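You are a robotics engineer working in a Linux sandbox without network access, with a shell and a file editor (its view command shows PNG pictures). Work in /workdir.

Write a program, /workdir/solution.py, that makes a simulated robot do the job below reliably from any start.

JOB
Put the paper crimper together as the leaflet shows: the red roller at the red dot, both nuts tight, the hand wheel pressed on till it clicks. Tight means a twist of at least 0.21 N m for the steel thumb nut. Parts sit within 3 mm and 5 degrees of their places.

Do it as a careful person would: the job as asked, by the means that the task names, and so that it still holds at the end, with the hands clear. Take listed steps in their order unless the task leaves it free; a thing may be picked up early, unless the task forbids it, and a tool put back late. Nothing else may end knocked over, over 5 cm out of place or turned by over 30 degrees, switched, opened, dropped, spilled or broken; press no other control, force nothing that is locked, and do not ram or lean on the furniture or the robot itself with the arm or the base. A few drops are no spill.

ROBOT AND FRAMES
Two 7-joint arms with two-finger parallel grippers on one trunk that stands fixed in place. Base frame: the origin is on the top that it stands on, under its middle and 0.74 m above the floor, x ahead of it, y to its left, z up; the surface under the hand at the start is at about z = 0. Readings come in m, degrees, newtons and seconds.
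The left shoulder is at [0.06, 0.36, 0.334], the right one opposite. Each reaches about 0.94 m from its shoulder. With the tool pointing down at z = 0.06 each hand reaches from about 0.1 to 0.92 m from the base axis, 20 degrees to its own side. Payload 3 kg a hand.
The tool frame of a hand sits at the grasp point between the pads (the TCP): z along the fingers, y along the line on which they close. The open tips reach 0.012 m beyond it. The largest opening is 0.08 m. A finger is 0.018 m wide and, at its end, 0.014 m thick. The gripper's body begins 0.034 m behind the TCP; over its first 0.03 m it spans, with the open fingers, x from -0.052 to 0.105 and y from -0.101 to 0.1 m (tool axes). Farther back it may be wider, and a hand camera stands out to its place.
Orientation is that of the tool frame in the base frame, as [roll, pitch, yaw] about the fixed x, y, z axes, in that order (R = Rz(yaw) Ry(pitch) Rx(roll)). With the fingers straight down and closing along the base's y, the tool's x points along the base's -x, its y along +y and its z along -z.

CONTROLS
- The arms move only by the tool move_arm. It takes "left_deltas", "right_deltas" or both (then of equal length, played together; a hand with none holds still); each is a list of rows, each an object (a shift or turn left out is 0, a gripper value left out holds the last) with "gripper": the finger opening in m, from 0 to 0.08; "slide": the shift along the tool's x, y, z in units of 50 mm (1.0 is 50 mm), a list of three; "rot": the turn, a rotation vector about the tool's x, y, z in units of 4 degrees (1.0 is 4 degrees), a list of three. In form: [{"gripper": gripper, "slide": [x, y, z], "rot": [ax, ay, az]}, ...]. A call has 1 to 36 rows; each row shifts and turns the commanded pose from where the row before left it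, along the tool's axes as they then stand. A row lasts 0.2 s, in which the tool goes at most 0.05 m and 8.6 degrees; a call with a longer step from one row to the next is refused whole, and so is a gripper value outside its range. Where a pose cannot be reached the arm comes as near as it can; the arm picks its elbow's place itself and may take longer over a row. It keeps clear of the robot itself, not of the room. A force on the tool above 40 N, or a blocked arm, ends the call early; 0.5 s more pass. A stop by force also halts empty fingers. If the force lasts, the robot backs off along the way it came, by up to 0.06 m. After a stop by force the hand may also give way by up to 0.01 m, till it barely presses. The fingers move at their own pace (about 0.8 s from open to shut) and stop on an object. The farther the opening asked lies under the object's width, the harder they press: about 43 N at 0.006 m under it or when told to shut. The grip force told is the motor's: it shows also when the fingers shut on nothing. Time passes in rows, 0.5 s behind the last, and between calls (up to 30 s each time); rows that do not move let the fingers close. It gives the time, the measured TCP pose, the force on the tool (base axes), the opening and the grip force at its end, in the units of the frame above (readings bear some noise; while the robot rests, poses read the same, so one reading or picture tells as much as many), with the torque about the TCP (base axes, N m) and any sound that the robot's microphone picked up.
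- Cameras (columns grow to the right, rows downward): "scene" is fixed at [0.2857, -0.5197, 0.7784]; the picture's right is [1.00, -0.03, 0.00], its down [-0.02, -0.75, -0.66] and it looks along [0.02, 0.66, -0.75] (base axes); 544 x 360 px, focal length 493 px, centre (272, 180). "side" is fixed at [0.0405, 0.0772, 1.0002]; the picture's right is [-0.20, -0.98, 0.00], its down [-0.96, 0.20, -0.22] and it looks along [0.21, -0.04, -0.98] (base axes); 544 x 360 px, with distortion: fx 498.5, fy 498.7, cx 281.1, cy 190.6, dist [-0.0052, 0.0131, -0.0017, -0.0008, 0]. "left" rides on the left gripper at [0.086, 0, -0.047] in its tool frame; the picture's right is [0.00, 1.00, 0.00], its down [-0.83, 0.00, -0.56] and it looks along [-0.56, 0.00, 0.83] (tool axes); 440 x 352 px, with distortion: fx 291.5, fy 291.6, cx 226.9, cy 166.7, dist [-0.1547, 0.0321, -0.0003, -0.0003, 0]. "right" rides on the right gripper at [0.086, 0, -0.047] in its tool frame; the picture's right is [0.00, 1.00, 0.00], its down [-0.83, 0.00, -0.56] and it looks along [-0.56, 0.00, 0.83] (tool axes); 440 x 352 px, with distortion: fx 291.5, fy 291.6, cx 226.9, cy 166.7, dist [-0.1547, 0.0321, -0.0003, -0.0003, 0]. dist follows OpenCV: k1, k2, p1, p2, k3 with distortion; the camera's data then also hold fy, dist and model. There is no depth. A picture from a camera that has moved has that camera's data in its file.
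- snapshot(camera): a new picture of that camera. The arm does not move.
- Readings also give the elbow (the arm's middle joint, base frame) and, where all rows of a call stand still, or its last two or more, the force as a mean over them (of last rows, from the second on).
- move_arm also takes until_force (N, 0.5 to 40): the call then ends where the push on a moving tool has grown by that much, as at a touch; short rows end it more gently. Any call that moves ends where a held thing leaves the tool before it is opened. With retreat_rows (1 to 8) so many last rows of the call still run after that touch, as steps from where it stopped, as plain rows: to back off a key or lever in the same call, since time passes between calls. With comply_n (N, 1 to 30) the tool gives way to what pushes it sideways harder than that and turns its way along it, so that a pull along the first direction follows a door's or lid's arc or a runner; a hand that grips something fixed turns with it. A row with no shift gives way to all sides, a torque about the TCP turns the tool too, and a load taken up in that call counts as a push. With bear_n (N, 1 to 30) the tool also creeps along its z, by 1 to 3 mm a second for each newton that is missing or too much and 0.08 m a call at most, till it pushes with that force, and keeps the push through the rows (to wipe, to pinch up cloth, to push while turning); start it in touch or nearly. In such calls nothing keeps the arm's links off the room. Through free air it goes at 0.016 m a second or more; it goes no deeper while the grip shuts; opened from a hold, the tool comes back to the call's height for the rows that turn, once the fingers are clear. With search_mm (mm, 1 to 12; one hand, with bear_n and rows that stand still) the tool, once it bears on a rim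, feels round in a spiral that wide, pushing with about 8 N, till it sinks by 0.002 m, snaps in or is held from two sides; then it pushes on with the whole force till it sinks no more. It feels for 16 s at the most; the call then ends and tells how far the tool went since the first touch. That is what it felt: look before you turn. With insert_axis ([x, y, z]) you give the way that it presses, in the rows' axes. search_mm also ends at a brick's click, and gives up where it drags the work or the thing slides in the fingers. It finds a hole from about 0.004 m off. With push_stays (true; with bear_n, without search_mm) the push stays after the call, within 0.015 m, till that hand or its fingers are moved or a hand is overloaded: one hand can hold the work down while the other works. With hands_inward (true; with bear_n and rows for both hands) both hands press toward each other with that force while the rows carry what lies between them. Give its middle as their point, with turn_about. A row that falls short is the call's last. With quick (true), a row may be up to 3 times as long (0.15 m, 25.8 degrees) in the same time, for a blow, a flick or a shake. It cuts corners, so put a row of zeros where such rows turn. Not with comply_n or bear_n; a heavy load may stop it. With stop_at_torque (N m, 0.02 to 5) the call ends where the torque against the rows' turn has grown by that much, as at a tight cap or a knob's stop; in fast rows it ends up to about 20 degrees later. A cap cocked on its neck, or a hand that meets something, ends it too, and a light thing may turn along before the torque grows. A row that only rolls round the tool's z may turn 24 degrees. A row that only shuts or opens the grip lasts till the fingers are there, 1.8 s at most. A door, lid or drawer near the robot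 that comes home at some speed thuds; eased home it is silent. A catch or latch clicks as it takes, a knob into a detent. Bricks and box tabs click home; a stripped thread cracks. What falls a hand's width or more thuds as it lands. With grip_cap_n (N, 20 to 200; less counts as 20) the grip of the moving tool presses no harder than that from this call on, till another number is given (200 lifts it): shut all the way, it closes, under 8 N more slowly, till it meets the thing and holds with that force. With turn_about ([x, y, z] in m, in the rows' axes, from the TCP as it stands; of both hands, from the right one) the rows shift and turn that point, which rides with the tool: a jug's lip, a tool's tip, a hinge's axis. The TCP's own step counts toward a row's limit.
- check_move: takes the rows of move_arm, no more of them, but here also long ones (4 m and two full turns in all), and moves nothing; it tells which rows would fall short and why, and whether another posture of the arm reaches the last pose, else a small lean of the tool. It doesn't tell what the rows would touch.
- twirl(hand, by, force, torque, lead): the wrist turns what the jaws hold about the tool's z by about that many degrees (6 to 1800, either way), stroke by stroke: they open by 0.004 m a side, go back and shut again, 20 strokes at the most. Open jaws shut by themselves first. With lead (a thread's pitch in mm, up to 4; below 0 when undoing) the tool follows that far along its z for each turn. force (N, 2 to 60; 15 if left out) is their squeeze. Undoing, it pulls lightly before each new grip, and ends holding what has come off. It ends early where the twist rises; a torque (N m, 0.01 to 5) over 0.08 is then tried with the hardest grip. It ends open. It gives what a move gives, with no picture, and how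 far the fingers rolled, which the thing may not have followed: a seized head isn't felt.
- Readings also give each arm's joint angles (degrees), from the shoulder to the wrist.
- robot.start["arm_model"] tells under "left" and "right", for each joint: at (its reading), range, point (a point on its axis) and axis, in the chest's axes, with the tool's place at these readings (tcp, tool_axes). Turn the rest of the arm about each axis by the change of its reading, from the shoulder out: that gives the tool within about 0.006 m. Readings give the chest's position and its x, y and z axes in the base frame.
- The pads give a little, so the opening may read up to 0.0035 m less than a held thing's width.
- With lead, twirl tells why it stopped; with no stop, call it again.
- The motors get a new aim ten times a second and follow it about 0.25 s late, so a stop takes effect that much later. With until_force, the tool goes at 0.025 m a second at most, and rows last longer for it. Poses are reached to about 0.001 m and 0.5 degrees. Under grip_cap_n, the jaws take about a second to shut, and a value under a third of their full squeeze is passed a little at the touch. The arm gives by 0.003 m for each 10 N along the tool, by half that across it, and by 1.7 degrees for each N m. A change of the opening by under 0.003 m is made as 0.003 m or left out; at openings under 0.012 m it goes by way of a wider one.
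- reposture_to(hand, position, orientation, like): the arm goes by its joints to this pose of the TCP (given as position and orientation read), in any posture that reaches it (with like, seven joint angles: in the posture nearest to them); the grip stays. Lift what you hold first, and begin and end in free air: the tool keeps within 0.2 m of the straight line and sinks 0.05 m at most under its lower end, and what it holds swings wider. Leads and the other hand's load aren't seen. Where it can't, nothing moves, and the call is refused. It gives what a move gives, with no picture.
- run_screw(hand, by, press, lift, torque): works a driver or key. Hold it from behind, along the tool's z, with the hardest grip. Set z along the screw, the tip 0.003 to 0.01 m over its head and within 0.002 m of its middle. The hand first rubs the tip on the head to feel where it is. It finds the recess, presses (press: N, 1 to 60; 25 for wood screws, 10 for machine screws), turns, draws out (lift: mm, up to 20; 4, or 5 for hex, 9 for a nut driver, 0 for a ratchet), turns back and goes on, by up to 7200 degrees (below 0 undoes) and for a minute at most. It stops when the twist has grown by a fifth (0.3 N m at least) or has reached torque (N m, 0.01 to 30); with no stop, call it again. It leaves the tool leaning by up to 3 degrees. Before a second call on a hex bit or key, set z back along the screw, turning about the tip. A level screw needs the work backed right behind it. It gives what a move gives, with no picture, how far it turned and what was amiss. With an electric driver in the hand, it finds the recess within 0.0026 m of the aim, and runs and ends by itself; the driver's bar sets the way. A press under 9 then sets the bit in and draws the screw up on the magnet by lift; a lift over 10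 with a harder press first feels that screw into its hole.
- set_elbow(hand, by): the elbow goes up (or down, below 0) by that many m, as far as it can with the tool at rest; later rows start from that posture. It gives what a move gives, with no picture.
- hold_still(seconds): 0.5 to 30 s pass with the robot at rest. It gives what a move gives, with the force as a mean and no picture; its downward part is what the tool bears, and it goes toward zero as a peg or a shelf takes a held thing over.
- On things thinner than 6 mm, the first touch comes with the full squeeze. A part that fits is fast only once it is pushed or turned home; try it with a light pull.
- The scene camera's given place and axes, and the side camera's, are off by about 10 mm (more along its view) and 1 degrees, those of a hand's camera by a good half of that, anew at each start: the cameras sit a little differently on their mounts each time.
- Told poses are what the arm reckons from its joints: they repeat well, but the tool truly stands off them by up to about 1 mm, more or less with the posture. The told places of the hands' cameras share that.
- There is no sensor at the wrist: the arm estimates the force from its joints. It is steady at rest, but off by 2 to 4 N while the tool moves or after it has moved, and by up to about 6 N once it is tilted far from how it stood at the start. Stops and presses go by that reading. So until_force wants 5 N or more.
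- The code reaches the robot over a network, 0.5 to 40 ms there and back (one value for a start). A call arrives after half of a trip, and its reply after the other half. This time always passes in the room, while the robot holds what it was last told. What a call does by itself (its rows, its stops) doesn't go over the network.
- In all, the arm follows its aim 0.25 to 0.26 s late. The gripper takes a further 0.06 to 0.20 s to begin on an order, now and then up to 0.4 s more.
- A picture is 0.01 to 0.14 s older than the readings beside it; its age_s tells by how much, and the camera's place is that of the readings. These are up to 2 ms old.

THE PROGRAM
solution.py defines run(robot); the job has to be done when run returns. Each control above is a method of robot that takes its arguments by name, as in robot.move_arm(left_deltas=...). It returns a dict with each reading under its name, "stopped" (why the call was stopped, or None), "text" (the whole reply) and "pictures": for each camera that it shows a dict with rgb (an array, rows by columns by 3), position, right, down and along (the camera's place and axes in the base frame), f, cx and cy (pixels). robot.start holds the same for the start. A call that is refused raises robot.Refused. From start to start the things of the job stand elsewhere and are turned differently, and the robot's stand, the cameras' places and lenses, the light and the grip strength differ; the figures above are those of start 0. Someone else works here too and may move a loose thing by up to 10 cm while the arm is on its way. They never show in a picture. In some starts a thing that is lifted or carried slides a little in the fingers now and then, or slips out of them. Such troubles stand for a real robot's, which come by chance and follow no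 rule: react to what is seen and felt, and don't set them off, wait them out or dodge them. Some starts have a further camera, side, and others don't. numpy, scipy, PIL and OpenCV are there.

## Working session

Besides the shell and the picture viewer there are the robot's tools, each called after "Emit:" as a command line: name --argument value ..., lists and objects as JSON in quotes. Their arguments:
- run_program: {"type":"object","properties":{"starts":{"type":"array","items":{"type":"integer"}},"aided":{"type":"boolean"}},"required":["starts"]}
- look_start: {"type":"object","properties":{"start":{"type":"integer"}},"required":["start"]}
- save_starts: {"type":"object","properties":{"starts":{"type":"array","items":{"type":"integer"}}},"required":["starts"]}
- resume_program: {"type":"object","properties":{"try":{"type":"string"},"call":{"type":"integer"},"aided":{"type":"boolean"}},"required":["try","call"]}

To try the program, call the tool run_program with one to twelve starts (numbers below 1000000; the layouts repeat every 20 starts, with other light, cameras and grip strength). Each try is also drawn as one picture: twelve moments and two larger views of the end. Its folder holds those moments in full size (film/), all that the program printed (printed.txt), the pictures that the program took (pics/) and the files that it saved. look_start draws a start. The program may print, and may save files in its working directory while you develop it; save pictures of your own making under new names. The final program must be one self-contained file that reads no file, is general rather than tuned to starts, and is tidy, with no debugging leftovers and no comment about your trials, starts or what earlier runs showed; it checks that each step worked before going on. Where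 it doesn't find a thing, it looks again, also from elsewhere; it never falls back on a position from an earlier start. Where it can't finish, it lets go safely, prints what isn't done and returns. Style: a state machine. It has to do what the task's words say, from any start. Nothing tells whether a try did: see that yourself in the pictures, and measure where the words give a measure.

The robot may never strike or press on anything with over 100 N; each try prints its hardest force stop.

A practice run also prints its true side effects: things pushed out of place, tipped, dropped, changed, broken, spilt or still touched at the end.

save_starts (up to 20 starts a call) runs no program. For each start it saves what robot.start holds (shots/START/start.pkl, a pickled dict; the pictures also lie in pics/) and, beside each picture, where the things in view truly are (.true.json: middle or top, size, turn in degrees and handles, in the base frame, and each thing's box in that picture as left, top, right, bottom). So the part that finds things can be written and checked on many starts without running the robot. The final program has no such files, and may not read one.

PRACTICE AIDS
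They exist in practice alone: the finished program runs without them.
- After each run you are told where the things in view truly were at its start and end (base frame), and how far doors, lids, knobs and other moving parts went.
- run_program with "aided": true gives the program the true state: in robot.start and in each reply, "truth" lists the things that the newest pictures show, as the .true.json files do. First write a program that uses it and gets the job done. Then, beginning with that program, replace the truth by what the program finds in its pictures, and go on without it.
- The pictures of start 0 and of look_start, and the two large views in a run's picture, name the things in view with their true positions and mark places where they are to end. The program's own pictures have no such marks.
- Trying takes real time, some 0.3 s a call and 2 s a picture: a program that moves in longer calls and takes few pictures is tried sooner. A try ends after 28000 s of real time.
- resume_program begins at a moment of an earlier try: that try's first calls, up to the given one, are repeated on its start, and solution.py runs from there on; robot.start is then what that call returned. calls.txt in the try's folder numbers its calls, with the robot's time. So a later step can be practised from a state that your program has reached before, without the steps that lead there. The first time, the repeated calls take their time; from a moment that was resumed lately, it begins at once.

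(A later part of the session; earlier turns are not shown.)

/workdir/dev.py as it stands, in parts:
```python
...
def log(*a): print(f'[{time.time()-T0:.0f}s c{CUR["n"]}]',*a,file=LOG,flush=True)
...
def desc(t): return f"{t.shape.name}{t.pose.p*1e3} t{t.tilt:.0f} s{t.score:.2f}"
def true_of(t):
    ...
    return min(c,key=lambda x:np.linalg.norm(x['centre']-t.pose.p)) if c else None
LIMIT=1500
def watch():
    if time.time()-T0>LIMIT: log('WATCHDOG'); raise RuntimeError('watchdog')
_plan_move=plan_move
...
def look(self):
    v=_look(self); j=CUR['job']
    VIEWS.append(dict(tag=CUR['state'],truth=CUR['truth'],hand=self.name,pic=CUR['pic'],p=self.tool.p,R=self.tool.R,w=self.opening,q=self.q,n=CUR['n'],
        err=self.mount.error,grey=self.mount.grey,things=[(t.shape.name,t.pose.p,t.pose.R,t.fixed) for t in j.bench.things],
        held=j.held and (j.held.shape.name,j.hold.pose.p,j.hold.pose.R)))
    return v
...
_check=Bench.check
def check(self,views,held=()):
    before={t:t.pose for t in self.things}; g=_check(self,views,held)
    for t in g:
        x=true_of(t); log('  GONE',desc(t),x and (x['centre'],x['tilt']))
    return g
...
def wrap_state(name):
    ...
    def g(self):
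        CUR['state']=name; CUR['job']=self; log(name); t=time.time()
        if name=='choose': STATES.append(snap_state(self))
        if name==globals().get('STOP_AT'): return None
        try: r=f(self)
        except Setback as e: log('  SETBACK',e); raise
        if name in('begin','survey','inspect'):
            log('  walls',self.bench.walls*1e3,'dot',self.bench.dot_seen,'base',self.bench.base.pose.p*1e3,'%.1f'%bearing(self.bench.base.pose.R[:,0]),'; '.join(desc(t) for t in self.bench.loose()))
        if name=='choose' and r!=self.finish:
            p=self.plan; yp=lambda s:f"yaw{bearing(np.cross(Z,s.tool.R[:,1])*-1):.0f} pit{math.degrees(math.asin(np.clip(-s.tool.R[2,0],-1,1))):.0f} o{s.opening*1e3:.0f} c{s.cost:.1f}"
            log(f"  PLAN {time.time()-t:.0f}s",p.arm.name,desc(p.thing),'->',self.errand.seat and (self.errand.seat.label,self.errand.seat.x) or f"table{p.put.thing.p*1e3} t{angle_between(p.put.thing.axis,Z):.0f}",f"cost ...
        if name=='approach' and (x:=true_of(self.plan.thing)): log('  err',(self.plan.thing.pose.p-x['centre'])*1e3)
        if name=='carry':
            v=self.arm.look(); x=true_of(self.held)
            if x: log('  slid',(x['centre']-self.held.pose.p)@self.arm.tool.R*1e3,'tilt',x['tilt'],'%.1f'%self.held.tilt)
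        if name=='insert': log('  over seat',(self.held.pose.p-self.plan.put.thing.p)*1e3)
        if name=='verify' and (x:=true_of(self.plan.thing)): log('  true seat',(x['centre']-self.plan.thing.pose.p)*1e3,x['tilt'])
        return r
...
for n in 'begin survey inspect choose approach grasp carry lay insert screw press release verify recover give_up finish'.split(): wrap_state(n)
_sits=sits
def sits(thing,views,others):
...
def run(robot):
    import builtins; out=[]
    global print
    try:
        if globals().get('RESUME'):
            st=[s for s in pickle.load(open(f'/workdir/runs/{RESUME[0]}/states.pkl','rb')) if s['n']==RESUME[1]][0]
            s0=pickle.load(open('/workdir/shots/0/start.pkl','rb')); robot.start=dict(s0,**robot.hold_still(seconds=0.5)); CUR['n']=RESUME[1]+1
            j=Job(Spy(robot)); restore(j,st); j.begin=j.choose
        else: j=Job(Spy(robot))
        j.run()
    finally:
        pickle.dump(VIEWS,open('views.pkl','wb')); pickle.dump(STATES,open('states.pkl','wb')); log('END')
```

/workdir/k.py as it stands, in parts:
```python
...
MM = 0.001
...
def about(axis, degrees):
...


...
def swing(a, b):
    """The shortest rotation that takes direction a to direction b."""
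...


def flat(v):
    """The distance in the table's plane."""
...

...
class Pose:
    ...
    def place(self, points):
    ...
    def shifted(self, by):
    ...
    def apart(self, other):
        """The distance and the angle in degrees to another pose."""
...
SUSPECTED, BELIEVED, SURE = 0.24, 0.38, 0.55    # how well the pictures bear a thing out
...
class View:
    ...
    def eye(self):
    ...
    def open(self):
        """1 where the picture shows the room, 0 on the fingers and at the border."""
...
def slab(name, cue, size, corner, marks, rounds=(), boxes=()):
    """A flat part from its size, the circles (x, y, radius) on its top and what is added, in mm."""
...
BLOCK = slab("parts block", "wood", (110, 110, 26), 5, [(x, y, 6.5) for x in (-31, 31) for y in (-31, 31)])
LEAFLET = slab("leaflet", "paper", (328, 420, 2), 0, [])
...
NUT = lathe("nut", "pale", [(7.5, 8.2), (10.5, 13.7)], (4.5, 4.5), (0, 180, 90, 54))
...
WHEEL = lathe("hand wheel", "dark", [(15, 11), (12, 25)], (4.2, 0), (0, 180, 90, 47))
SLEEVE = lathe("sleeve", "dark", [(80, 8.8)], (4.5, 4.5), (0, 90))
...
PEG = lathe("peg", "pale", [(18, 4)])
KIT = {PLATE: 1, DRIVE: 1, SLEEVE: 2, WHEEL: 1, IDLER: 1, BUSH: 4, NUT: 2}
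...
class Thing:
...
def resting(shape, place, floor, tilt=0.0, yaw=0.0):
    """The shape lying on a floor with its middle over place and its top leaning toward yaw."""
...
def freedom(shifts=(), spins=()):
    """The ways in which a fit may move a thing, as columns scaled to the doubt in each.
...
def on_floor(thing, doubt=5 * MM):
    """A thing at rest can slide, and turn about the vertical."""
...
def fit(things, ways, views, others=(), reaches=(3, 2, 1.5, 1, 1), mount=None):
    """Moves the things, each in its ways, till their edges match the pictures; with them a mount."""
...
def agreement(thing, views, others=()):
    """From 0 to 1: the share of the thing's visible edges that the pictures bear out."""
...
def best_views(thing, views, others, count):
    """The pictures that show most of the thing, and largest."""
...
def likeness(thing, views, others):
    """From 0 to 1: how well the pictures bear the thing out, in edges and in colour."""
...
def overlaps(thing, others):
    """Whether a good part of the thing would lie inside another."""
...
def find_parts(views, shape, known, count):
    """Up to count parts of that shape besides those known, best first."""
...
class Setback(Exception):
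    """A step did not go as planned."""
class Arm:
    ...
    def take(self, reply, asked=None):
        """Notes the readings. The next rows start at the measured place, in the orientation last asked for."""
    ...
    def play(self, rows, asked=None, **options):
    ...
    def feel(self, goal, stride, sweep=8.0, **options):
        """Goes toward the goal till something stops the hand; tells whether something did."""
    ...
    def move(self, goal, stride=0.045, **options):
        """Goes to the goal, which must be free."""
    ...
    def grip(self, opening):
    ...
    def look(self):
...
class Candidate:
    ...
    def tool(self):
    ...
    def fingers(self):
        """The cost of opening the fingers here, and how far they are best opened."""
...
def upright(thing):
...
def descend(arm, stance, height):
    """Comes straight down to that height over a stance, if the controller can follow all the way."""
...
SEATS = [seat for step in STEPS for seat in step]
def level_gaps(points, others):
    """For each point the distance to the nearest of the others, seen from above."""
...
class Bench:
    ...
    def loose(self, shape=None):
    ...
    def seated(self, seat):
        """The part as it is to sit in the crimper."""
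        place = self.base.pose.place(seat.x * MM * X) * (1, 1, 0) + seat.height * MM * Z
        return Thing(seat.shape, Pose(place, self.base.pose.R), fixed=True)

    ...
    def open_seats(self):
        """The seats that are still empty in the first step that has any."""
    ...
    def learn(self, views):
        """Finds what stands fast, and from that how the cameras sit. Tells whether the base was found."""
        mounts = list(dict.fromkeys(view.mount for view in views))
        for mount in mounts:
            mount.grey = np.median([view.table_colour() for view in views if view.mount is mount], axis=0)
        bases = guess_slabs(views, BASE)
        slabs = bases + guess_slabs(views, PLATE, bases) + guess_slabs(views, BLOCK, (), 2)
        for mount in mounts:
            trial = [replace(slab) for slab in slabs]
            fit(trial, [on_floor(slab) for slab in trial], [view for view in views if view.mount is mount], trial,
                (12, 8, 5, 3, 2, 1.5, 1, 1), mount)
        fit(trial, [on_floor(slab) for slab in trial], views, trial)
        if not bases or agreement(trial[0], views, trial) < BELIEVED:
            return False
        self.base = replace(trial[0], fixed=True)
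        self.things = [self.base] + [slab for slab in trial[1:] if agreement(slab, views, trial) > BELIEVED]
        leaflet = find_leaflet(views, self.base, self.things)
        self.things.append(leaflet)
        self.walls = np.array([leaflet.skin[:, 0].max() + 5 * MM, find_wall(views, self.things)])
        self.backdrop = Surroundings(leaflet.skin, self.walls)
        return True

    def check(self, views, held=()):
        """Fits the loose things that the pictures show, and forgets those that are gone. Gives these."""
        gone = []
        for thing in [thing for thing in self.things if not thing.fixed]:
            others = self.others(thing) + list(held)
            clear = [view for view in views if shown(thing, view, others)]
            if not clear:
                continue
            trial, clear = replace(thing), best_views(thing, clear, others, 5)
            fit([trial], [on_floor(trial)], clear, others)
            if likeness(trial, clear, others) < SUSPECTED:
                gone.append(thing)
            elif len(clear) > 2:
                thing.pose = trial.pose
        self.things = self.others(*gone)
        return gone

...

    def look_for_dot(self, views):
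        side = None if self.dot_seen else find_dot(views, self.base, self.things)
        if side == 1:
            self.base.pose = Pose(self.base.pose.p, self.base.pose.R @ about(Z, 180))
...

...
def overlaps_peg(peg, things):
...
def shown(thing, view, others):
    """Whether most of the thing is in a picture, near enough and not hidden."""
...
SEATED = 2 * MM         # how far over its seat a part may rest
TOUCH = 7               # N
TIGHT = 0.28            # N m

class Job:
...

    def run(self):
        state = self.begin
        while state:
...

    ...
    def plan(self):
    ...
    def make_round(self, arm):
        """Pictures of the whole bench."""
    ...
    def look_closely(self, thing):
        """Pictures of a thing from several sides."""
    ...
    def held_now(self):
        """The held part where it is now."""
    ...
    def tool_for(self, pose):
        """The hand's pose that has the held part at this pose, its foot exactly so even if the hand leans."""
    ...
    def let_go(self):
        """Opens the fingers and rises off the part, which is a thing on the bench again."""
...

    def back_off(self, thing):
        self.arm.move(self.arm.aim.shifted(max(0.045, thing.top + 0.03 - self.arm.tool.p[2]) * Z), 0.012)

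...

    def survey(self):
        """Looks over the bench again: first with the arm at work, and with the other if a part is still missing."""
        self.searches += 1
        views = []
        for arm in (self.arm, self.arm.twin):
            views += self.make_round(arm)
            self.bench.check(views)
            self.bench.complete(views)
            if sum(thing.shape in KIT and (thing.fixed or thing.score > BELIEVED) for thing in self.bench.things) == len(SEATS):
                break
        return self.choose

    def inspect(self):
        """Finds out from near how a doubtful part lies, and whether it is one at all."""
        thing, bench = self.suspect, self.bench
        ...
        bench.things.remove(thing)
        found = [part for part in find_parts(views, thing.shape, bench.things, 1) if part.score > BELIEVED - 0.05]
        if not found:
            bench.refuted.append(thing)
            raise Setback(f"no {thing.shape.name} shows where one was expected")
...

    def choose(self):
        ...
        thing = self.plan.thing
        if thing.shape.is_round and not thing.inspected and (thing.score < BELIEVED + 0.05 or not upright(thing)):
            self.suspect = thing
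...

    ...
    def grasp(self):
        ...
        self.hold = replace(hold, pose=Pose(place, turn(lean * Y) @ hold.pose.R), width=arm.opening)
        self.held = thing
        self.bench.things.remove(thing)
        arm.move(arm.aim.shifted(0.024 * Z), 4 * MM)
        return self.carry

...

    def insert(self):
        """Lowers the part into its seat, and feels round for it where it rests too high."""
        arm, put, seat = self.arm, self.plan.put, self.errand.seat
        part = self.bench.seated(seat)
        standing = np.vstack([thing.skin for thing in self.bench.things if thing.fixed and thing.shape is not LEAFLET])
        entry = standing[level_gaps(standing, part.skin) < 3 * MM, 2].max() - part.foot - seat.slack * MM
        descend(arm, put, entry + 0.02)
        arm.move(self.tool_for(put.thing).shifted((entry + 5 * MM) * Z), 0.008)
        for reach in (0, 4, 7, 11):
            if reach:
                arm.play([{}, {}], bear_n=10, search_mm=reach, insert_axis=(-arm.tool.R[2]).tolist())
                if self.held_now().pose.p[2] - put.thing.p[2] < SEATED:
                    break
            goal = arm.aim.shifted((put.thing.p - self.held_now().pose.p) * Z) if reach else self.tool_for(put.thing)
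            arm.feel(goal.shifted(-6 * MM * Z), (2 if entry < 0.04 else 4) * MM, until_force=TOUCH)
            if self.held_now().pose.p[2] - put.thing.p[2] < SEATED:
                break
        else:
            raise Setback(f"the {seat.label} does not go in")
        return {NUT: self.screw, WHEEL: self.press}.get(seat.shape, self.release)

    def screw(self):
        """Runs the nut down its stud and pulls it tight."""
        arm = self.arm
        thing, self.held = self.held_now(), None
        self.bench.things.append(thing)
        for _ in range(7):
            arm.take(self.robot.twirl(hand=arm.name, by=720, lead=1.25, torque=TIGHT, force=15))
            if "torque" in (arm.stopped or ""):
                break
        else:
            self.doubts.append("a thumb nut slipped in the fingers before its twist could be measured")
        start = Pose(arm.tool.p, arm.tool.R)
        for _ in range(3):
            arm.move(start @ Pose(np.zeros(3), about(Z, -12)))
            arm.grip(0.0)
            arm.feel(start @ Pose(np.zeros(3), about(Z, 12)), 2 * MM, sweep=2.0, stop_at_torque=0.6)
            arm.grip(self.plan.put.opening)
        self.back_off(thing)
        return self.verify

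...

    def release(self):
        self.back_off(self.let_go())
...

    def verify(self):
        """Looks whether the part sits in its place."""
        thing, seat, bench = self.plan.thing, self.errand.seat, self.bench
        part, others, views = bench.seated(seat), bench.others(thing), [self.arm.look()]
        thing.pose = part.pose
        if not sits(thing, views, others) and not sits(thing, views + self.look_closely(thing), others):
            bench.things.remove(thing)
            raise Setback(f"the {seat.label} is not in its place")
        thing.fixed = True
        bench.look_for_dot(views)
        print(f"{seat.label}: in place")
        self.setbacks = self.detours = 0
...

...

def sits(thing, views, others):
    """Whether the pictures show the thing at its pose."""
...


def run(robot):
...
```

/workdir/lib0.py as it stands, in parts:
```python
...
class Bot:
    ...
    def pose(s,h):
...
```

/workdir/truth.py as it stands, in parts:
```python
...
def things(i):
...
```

```bash
cd /workdir; grep -h -i "twirl\|rolled" runs/01[5-9]*/printed.txt runs/02[0-2]*/printed.txt | cut -c1-420 | head -24
```

```text
twirl p [408.2   9.5 130.9] err [0. 0. 0.] [0. 0. 0.] w 43.5 F [-0.6  1.2 -0.3] | 
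     fingers rolled: 720.0 / strokes: 6
twirl p [408.1   8.9 129.6] err [0. 0. 0.] [0. 0. 0.] w 42.9 F [-0.7 -0.2 -0.9] | 
     fingers rolled: 720.0 / strokes: 6
twirl p [408.2   9.  125.9] err [0. 0. 0.] [0. 0. 0.] w 41.9 F [ 1.1  1.1 -0.5] | 
     fingers rolled: 720.0 / strokes: 6
twirl p [408.6   8.4 126. ] err [0. 0. 0.] [0. 0. 0.] w 41.9 F [-0.9  0.7 -1. ] | the twist at the wrist rose to the torque asked for
     fingers rolled: 326.0 / strokes: 8 / stopped: the twist at the wrist rose to the torque asked for
twirl p [408.    9.1 126.4] err [0. 0. 0.] [0. 0. 0.] w 42.2 F [-0.1  1.3 -1.8] | 
     fingers rolled: 545.0 / strokes: 8
0 0.1 rolled 5.3 dMz 0.08 0.0 stopped in row 4 (right hand): the torque grew by the amount asked; th None 11.0
0 0.2 rolled 23.7 dMz -0.14 0.1  None 11.0
0 0.3 rolled 23.7 dMz 0.06 0.0  None 11.0
1 0.2 rolled 0.3 dMz -0.31 30.3 stopped in row 2 (right hand): the torque grew by the amount asked; th None 10.0
1 0.3 rolled 0.7 dMz -0.08 30.0 stopped in row 2 (right hand): the torque grew by the amount asked; th None 10.0
1 0.4 rolled 23.7 dMz -0.24 30.1  None 7.0
1 0.5 rolled 4.0 dMz 0.12 29.7 stopped in row 4 (right hand): the torque grew by the amount asked; th None 7.0
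1 0.6 rolled 23.5 dMz -0.04 30.4  None 6.0
1 0.8 rolled 23.3 dMz 0.18 29.9  None 6.0
1 1.0 rolled 23.5 dMz 0.13 29.9  None 5.0
twirl p [409.1   9.4 126.2] err [0. 0. 0.] [0. 0. 0.] w 42.2 F [-1.5  0.4 -0.7] | 
     fingers rolled: 120.0 / strokes: 3
twirl p [408.8   9.4 126.1] err [0. 0. 0.] [0. 0. 0.] w 42.2 F [-0.1  0.5  0.1] | 
     fingers rolled: 120.0 / strokes: 2
```

```bash
cd /workdir; python - <<'E'
p='src/70_bench.py'; s=open(p).read()
a=s.index("        if not bases or agreement"); b=s.index("        leaflet = find_leaflet")
s=s[:a]+'''        for slab in trial:
            slab.score = agreement(slab, views, trial)
        if not bases or trial[0].score < BELIEVED:
            return False
        self.base = replace(trial[0], fixed=True)
        self.things = [self.base] + [slab for slab in trial[1:] if slab.score > BELIEVED]
'''+s[b:]
a=s.index("    def check("); b=s.index("    def look_for_dot")
s=s[:a]+'''    def check(self, views):
        """Fits the loose things that the pictures show, and forgets those that are gone. Gives these."""
        gone = []
        for thing in [thing for thing in self.things if not thing.fixed]:
            others = self.others(thing)
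            clear = [view for view in views if shown(thing, view, others)]
            if not clear:
                continue
            trial, clear = replace(thing), best_views(thing, clear, others, 5)
            fit([trial], [on_floor(trial)], clear, others)
            if agreement(trial, clear, others) < SUSPECTED or likeness(trial, clear, others) < SUSPECTED / 2:
                gone.append(thing)
            elif len(clear) > 2:
                thing.pose = trial.pose
        self.things = self.others(*gone)
        return [thing for thing in gone if thing.score > BELIEVED]

    def check_crimper(self, views):
        """Forgets the seated parts that have left their seats, and takes in those that have fallen into theirs."""
        for thing in filter(None, map(self.occupant, SEATS)):
            clear = [view for view in views if shown(thing, view, self.things)]
            if len(clear) > 2 and seating(thing, clear, self.things) < SUSPECTED / 2:
                self.things.remove(thing)
        for seat in self.open_seats():
            part = self.seated(seat)
            part = Thing(part.shape, part.pose.shifted(seat.slack * MM * Z), fixed=not seat.slack)
            part.score = seating(part, views, self.things)
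            if part.score > BELIEVED and self.missing(part.shape) and not overlaps(part, self.loose()):
                self.things.append(part)

    def missing(self, shape):
        return {BLOCK: 2, **KIT}[shape] - sum(thing.shape is shape and thing.score > BELIEVED for thing in self.things)

    def complete(self, views):
        """Looks for the red dot and for the parts that are not known yet, or only suspected."""
        self.things = [thing for thing in self.things if thing.fixed or thing.score > BELIEVED]
        for shape in filter(self.missing, (BLOCK, *KIT)):
            refuted = [other.pose.p for other in self.refuted if other.shape is shape]
            found = [thing for thing in find_parts(views, shape, self.things, self.missing(shape) + len(refuted))
                     if thing.score > SURE or all(flat(place - thing.pose.p) > 0.012 for place in refuted)]
            self.things += found[:self.missing(shape)]
        for sleeve in self.loose(SLEEVE):
            peg = replace(resting(PEG, sleeve.pose.p, sleeve.foot), fixed=True)
            if upright(sleeve) and sleeve.foot > 0.02 and not overlaps_peg(peg, self.things):
                self.things.append(peg)
        self.look_for_dot(views)

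'''+s[b:]
s=s.replace("return Thing(seat.shape, Pose(place, self.base.pose.R), fixed=True)","return Thing(seat.shape, Pose(place, self.base.pose.R), fixed=True, score=1.0)")
s+='''

def seating(thing, views, others):
    """From 0 to 1: how well the pictures show the thing at its pose, within what a seat allows."""
    trial, views = replace(thing), best_views(thing, views, others, 5)
    others = [other for other in others if other is not thing]
    fit([trial], [freedom(np.eye(3) * 1.5 * MM, [X, Y])], views, others)
    return likeness(trial, views, others) if trial.pose.apart(thing.pose)[0] < 3 * MM else 0.0


def sag(thing, view):
    """How far a held thing has slid down in the fingers, by the picture of that hand's camera."""
    drops, across = np.arange(-2, 12, 0.5) * MM, view.tool.R[:, 1]
    match = [max(agreement(replace(thing, pose=thing.pose.shifted(aside * MM * across - drop * Z)), [view])
                 for aside in (-0.5, 0, 0.5)) for drop in drops]
    return drops[np.argmax(match)] if max(match) > np.median(match) + 0.08 else 0.0
'''
open(p,'w').write(s)

p='src/80_job.py'; s=open(p).read()
a=s.index("    def survey"); b=s.index("    def inspect")
s=s[:a]+'''    def survey(self):
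        """Looks over the bench again: first with the arm at work, and with the other if a part is still missing."""
        self.searches += 1
        bench, views = self.bench, []
        for arm in (self.arm, self.arm.twin):
            views += self.make_round(arm)
            bench.check(views)
            bench.check_crimper(views)
            bench.complete(views)
            if not any(map(bench.missing, KIT)):
                break
        return self.choose

'''+s[b:]
s=s.replace('''        found = [part for part in find_parts(views, thing.shape, bench.things, 1) if part.score > BELIEVED - 0.05]
        if not found:
''','''        found = [part for part in find_parts(views, thing.shape, bench.things, 1) if part.score > BELIEVED]
        if not found:
''')
s=s.replace("(thing.score < BELIEVED + 0.05 or not upright(thing))","(thing.score < BELIEVED + 0.04 or not upright(thing))")
s=s.replace('''        self.held = thing
        self.bench.things.remove(thing)
''','''        self.held, arm.heard = thing, ""
        self.bench.things.remove(thing)
''')
a=s.index("    def insert"); b=s.index("    def release")
s=s[:a]+'''    def insert(self):
        """Lowers the part into its seat, and feels round for it where it rests too high."""
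        arm, put, seat = self.arm, self.plan.put, self.errand.seat
        part = self.bench.seated(seat)
        standing = np.vstack([thing.skin for thing in self.bench.things if thing.fixed and thing.shape is not LEAFLET])
        entry = standing[level_gaps(standing, part.skin) < 3 * MM, 2].max() - part.foot - seat.slack * MM
        descend(arm, put, entry + 0.025)
        arm.move(self.tool_for(put.thing).shifted((entry + 0.012) * Z), 0.008)
        goal = self.tool_for(put.thing)
        for reach in (0, 4, 7, 11):
            if reach:
                arm.play([{}, {}], bear_n=10, search_mm=reach, insert_axis=(-arm.tool.R[2]).tolist())
                goal = arm.aim.shifted((put.thing.p - self.held_now().pose.p) * Z)
            if not reach or not self.is_down():
                arm.feel(goal.shifted(-6 * MM * Z), (2 if entry < 0.04 else 4) * MM, until_force=TOUCH)
            if self.is_down():
                return {NUT: self.screw, WHEEL: self.press}.get(seat.shape, self.release)
        raise Setback(f"the {seat.label} does not go in")

    def screw(self):
        """Runs the nut down its stud and pulls it tight."""
        arm = self.arm
        lowest = self.tool_for(self.plan.put.thing).p[2] - self.errand.seat.slack * MM
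        thing, self.held = self.held_now(), None
        self.bench.things.append(thing)
        for _ in range(8):
            arm.take(self.robot.twirl(hand=arm.name, by=720, lead=1.25, torque=TIGHT, force=15))
            if (arm.stopped or arm.tool.p[2] < lowest + 1.5 * MM) and self.pull_tight(max(lowest, arm.tool.p[2])):
                break
        else:
            self.doubts.append("a thumb nut slipped in the fingers before its twist could be measured")
        self.back_off(thing)
        return self.verify

    def press(self):
        """Presses the hand wheel on till it clicks, if need be with the fingertips."""
        arm = self.arm
        for force in (20, 28):
            if not self.clicked():
                arm.feel(arm.aim.shifted(-0.016 * Z), 1.5 * MM, until_force=force)
        thing = self.let_go()
        self.back_off(thing)
        if not self.clicked():
            arm.grip(0.0)
            top = Pose(thing.pose.p + (thing.shape.half + 0.012) * Z, swing(arm.aim.axis, -Z) @ arm.aim.R)
            arm.move(top.shifted(0.01 * Z))
            arm.feel(top.shifted(-0.016 * Z), 1.5 * MM, until_force=33)
            self.back_off(thing)
        if not self.clicked():
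            self.doubts.append("the hand wheel was pressed hard, but no click was heard")
        return self.verify

'''+s[b:]
a=s.index("    def verify"); b=s.index("        thing.fixed = True")
s=s[:a]+'''    def verify(self):
        """Looks whether the part sits in its place."""
        thing, seat, bench = self.plan.thing, self.errand.seat, self.bench
        part, views = bench.seated(seat), [self.arm.look()]
        thing.pose = part.pose
        if seating(thing, views, bench.things) < SUSPECTED:
            views += self.look_closely(thing)
        bench.things.remove(thing)
        if seating(part, views, bench.things) < SUSPECTED:
            raise Setback(f"the {seat.label} is not in its place")
'''+s[b:].replace("        thing.fixed = True\n","        bench.things.append(part)\n")
a=s.index("def sits("); b=s.index("def run(")
s=s[:a]+s[b:]
s=s.replace('''    def back_off(self, thing):''','''    def is_down(self):
        """Whether the held part is as low as its seat lets it go, allowing for a slide in the fingers."""
        thing = self.held_now()
        over = thing.pose.p[2] - self.plan.put.thing.p[2] - (SEATED if thing.shape.half < 0.03 else 4 * SEATED)
        if 0 < over < 0.012:
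            drop = sag(thing, self.arm.look())
            if drop > 1.5 * MM:
                self.hold.pose = self.hold.pose.shifted(-drop * self.arm.tool.R[2])
                over -= drop
        return over < 0

    def pull_tight(self, height):
        """Turns the nut on with the hardest grip. Tells whether it then stands the twist that counts as tight."""
        arm = self.arm
        start = Pose(np.array([*arm.tool.p[:2], height]), arm.tool.R)
        for torque in (2 * TIGHT, 2 * TIGHT, TIGHT):
            arm.move(start @ Pose(np.zeros(3), about(Z, -12)))
            arm.grip(0.0)
            resisted = arm.feel(start @ Pose(np.zeros(3), about(Z, 12)), 2 * MM, sweep=2.0, stop_at_torque=torque)
            arm.grip(self.plan.put.opening)
        return resisted

    def clicked(self):
        return any(word in self.arm.heard for word in ("snap", "click"))

    def back_off(self, thing):''')
s=s.replace("TIGHT = 0.28 ","TIGHT = 0.25 ")
open(p,'w').write(s)

s=open('dev.py').read()
s=s.replace("def check(self,views,held=()):","def check(self,views):").replace("_check(self,views,held)","_check(self,views)")
a=s.index("_sits=sits"); b=s.index("SHAPES=")
s=s[:a]+'''_seating=seating
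def seating(thing,views,others):
    r=_seating(thing,views,others)
    if CUR['state']!='survey' or (r<.3)==(thing in others): log('  seating %.2f'%r,desc(thing),len(views))
    return r
_sag=sag
def sag(t,v):
    r=_sag(t,v); x=true_of(t); log('  sag %.1f'%(r*1e3),x and (x['centre']-t.pose.p)*1e3); return r
'''+s[b:]
s=s.replace("time.time()-T0>LIMIT","time.process_time()-P0>LIMIT").replace("LIMIT=1500","LIMIT=900; P0=time.process_time()")
s=s.replace("        if name=='carry':\n","        if name=='carry' and globals().get('SLID'):\n")
s=s.replace("        if name=='insert': log('  over seat'","        if name=='insert' and self.held: log('  over seat'")
s=s.replace("pic=CUR['pic'],","pic=dict(CUR['pic'],rgb=np.asarray(CUR['pic']['rgb'],np.uint8)),")
s=s.replace("log('END')","log('END cpu %.0f'%(time.process_time()-P0))")
open('dev.py','w').write(s)
E
./build.sh dev.py; python -m pyflakes k.py 2>&1 | head; cat > lg.sh <<'E'
#!/bin/sh
# short log of a run
grep -v "^\[[0-9]*s c[0-9]*\]      " runs/$1/log.txt | grep -v "\] \(choose\|approach\|grasp\|carry\|insert\|release\|verify\|recover\|lay\)$" | sed 's/  */ /g; s/\[ /[/g; s/ t0 / /g; s/\([0-9]\)\. /\1 /g; s/\.\]/]/g' | cut -c1-${2:-170}
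E
chmod +x lg.sh
```

```text
python3.13: No module named pyflakes
```

Emit:
run_program --starts '[1,13]' --aided true

```text
start 1: the program crashed; ended at 0 s after 0 calls; force stops 0; side effects: none; picture: runs/026_start1/film.png
truly, at the start (base frame, m): brass bush middle [0.378, -0.003, 0.008], turned -138.0 degrees; brass bush middle [0.281, 0.294, 0.026], turned -114.0 degrees; spacer sleeve middle [0.429, 0.414, 0.066], turned -63.0 degrees; idle roller middle [0.353, 0.253, 0.055], turned -15.0 degrees; brass bush middle [0.313, 0.08, 0.008], turned 52.0 degrees; brass bush middle [0.466, 0.127, 0.008], turned 35.0 degrees; spacer sleeve middle [0.486, -0.125, 0.066], turned -91.0 degrees; drive roller middle [0.505, 0.08, 0.062], turned 88.0 degrees; bearing plate middle [0.18, -0.016, 0.005], turned -29.0 degrees; steel thumb nut middle [0.279, 0.287, 0.009], turned 23.0 degrees; steel thumb nut middle [0.341, -0.057, 0.009], turned 97.0 degrees; hand wheel middle [0.495, 0.191, 0.014], turned -9.0 degrees; parts block middle [0.415, 0.372, 0.022], turned -63.0 degrees; parts block middle [0.455, -0.094, 0.022], turned -91.0 degrees; paper crimper leaflet middle [0.642, 0.167, 0.133], turned -91.0 degrees; brass thumb nut middle [0.508, -0.28, 0.009], turned 90.0 degrees
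truly, at the end (base frame, m): brass bush middle [0.378, -0.003, 0.008], turned -138.0 degrees; brass bush middle [0.281, 0.294, 0.026], turned -114.0 degrees; spacer sleeve middle [0.429, 0.414, 0.066], turned -63.0 degrees; idle roller middle [0.353, 0.253, 0.055], turned -15.0 degrees; brass bush middle [0.313, 0.08, 0.008], turned 52.0 degrees; brass bush middle [0.466, 0.127, 0.008], turned 35.0 degrees; spacer sleeve middle [0.486, -0.125, 0.066], turned -91.0 degrees; drive roller middle [0.505, 0.08, 0.062], turned 88.0 degrees; bearing plate middle [0.18, -0.016, 0.005], turned -29.0 degrees; steel thumb nut middle [0.279, 0.287, 0.009], turned 23.0 degrees; steel thumb nut middle [0.341, -0.057, 0.009], turned 97.0 degrees; hand wheel middle [0.495, 0.191, 0.014], turned -9.0 degrees; parts block middle [0.415, 0.372, 0.022], turned -63.0 degrees; parts block middle [0.455, -0.094, 0.022], turned -91.0 degrees; paper crimper leaflet middle [0.642, 0.167, 0.133], turned -91.0 degrees; brass thumb nut middle [0.508, -0.28, 0.009], turned 90.0 degrees
Traceback (most recent call last):
  File "solution.py", line 2146
    @property
             ^
IndentationError: unindent does not match any outer indentation level

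start 13: the program crashed; ended at 0 s after 0 calls; force stops 0; side effects: none; picture: runs/026_start13/film.png
truly, at the start (base frame, m): brass bush middle [0.261, 0.245, 0.026], turned -126.0 degrees; brass bush middle [0.36, 0.375, 0.008], turned 134.0 degrees; spacer sleeve middle [0.461, 0.367, 0.066], turned -100.0 degrees; idle roller middle [0.391, 0.315, 0.061], turned -154.0 degrees; brass bush middle [0.224, 0.112, 0.008], turned -31.0 degrees; brass bush middle [0.337, -0.16, 0.008], turned -20.0 degrees; spacer sleeve middle [0.501, -0.13, 0.066], turned -89.0 degrees; drive roller middle [0.512, 0.026, 0.062], turned 166.0 degrees; bearing plate middle [0.28, 0.038, 0.005], turned 130.0 degrees; steel thumb nut middle [0.265, 0.251, 0.009], turned -150.0 degrees; steel thumb nut middle [0.314, -0.104, 0.009], turned 113.0 degrees; hand wheel middle [0.491, 0.122, 0.014], turned 124.0 degrees; parts block middle [0.425, 0.342, 0.022], turned -100.0 degrees; paper crimper leaflet middle [0.648, 0.133, 0.133], turned -91.0 degrees; parts block middle [0.469, -0.1, 0.022], turned -89.0 degrees; brass thumb nut middle [0.508, -0.28, 0.009], turned 90.0 degrees
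truly, at the end (base frame, m): brass bush middle [0.261, 0.245, 0.026], turned -126.0 degrees; brass bush middle [0.36, 0.375, 0.008], turned 134.0 degrees; spacer sleeve middle [0.461, 0.367, 0.066], turned -100.0 degrees; idle roller middle [0.391, 0.315, 0.061], turned -154.0 degrees; brass bush middle [0.224, 0.112, 0.008], turned -31.0 degrees; brass bush middle [0.337, -0.16, 0.008], turned -20.0 degrees; spacer sleeve middle [0.501, -0.13, 0.066], turned -89.0 degrees; drive roller middle [0.512, 0.026, 0.062], turned 166.0 degrees; bearing plate middle [0.28, 0.038, 0.005], turned 130.0 degrees; steel thumb nut middle [0.265, 0.251, 0.009], turned -150.0 degrees; steel thumb nut middle [0.314, -0.104, 0.009], turned 113.0 degrees; hand wheel middle [0.491, 0.122, 0.014], turned 124.0 degrees; parts block middle [0.425, 0.342, 0.022], turned -100.0 degrees; paper crimper leaflet middle [0.648, 0.133, 0.133], turned -91.0 degrees; parts block middle [0.469, -0.1, 0.022], turned -89.0 degrees; brass thumb nut middle [0.508, -0.28, 0.009], turned 90.0 degrees
Traceback (most recent call last):
  File "solution.py", line 2146
    @property
             ^
IndentationError: unindent does not match any outer indentation level
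```

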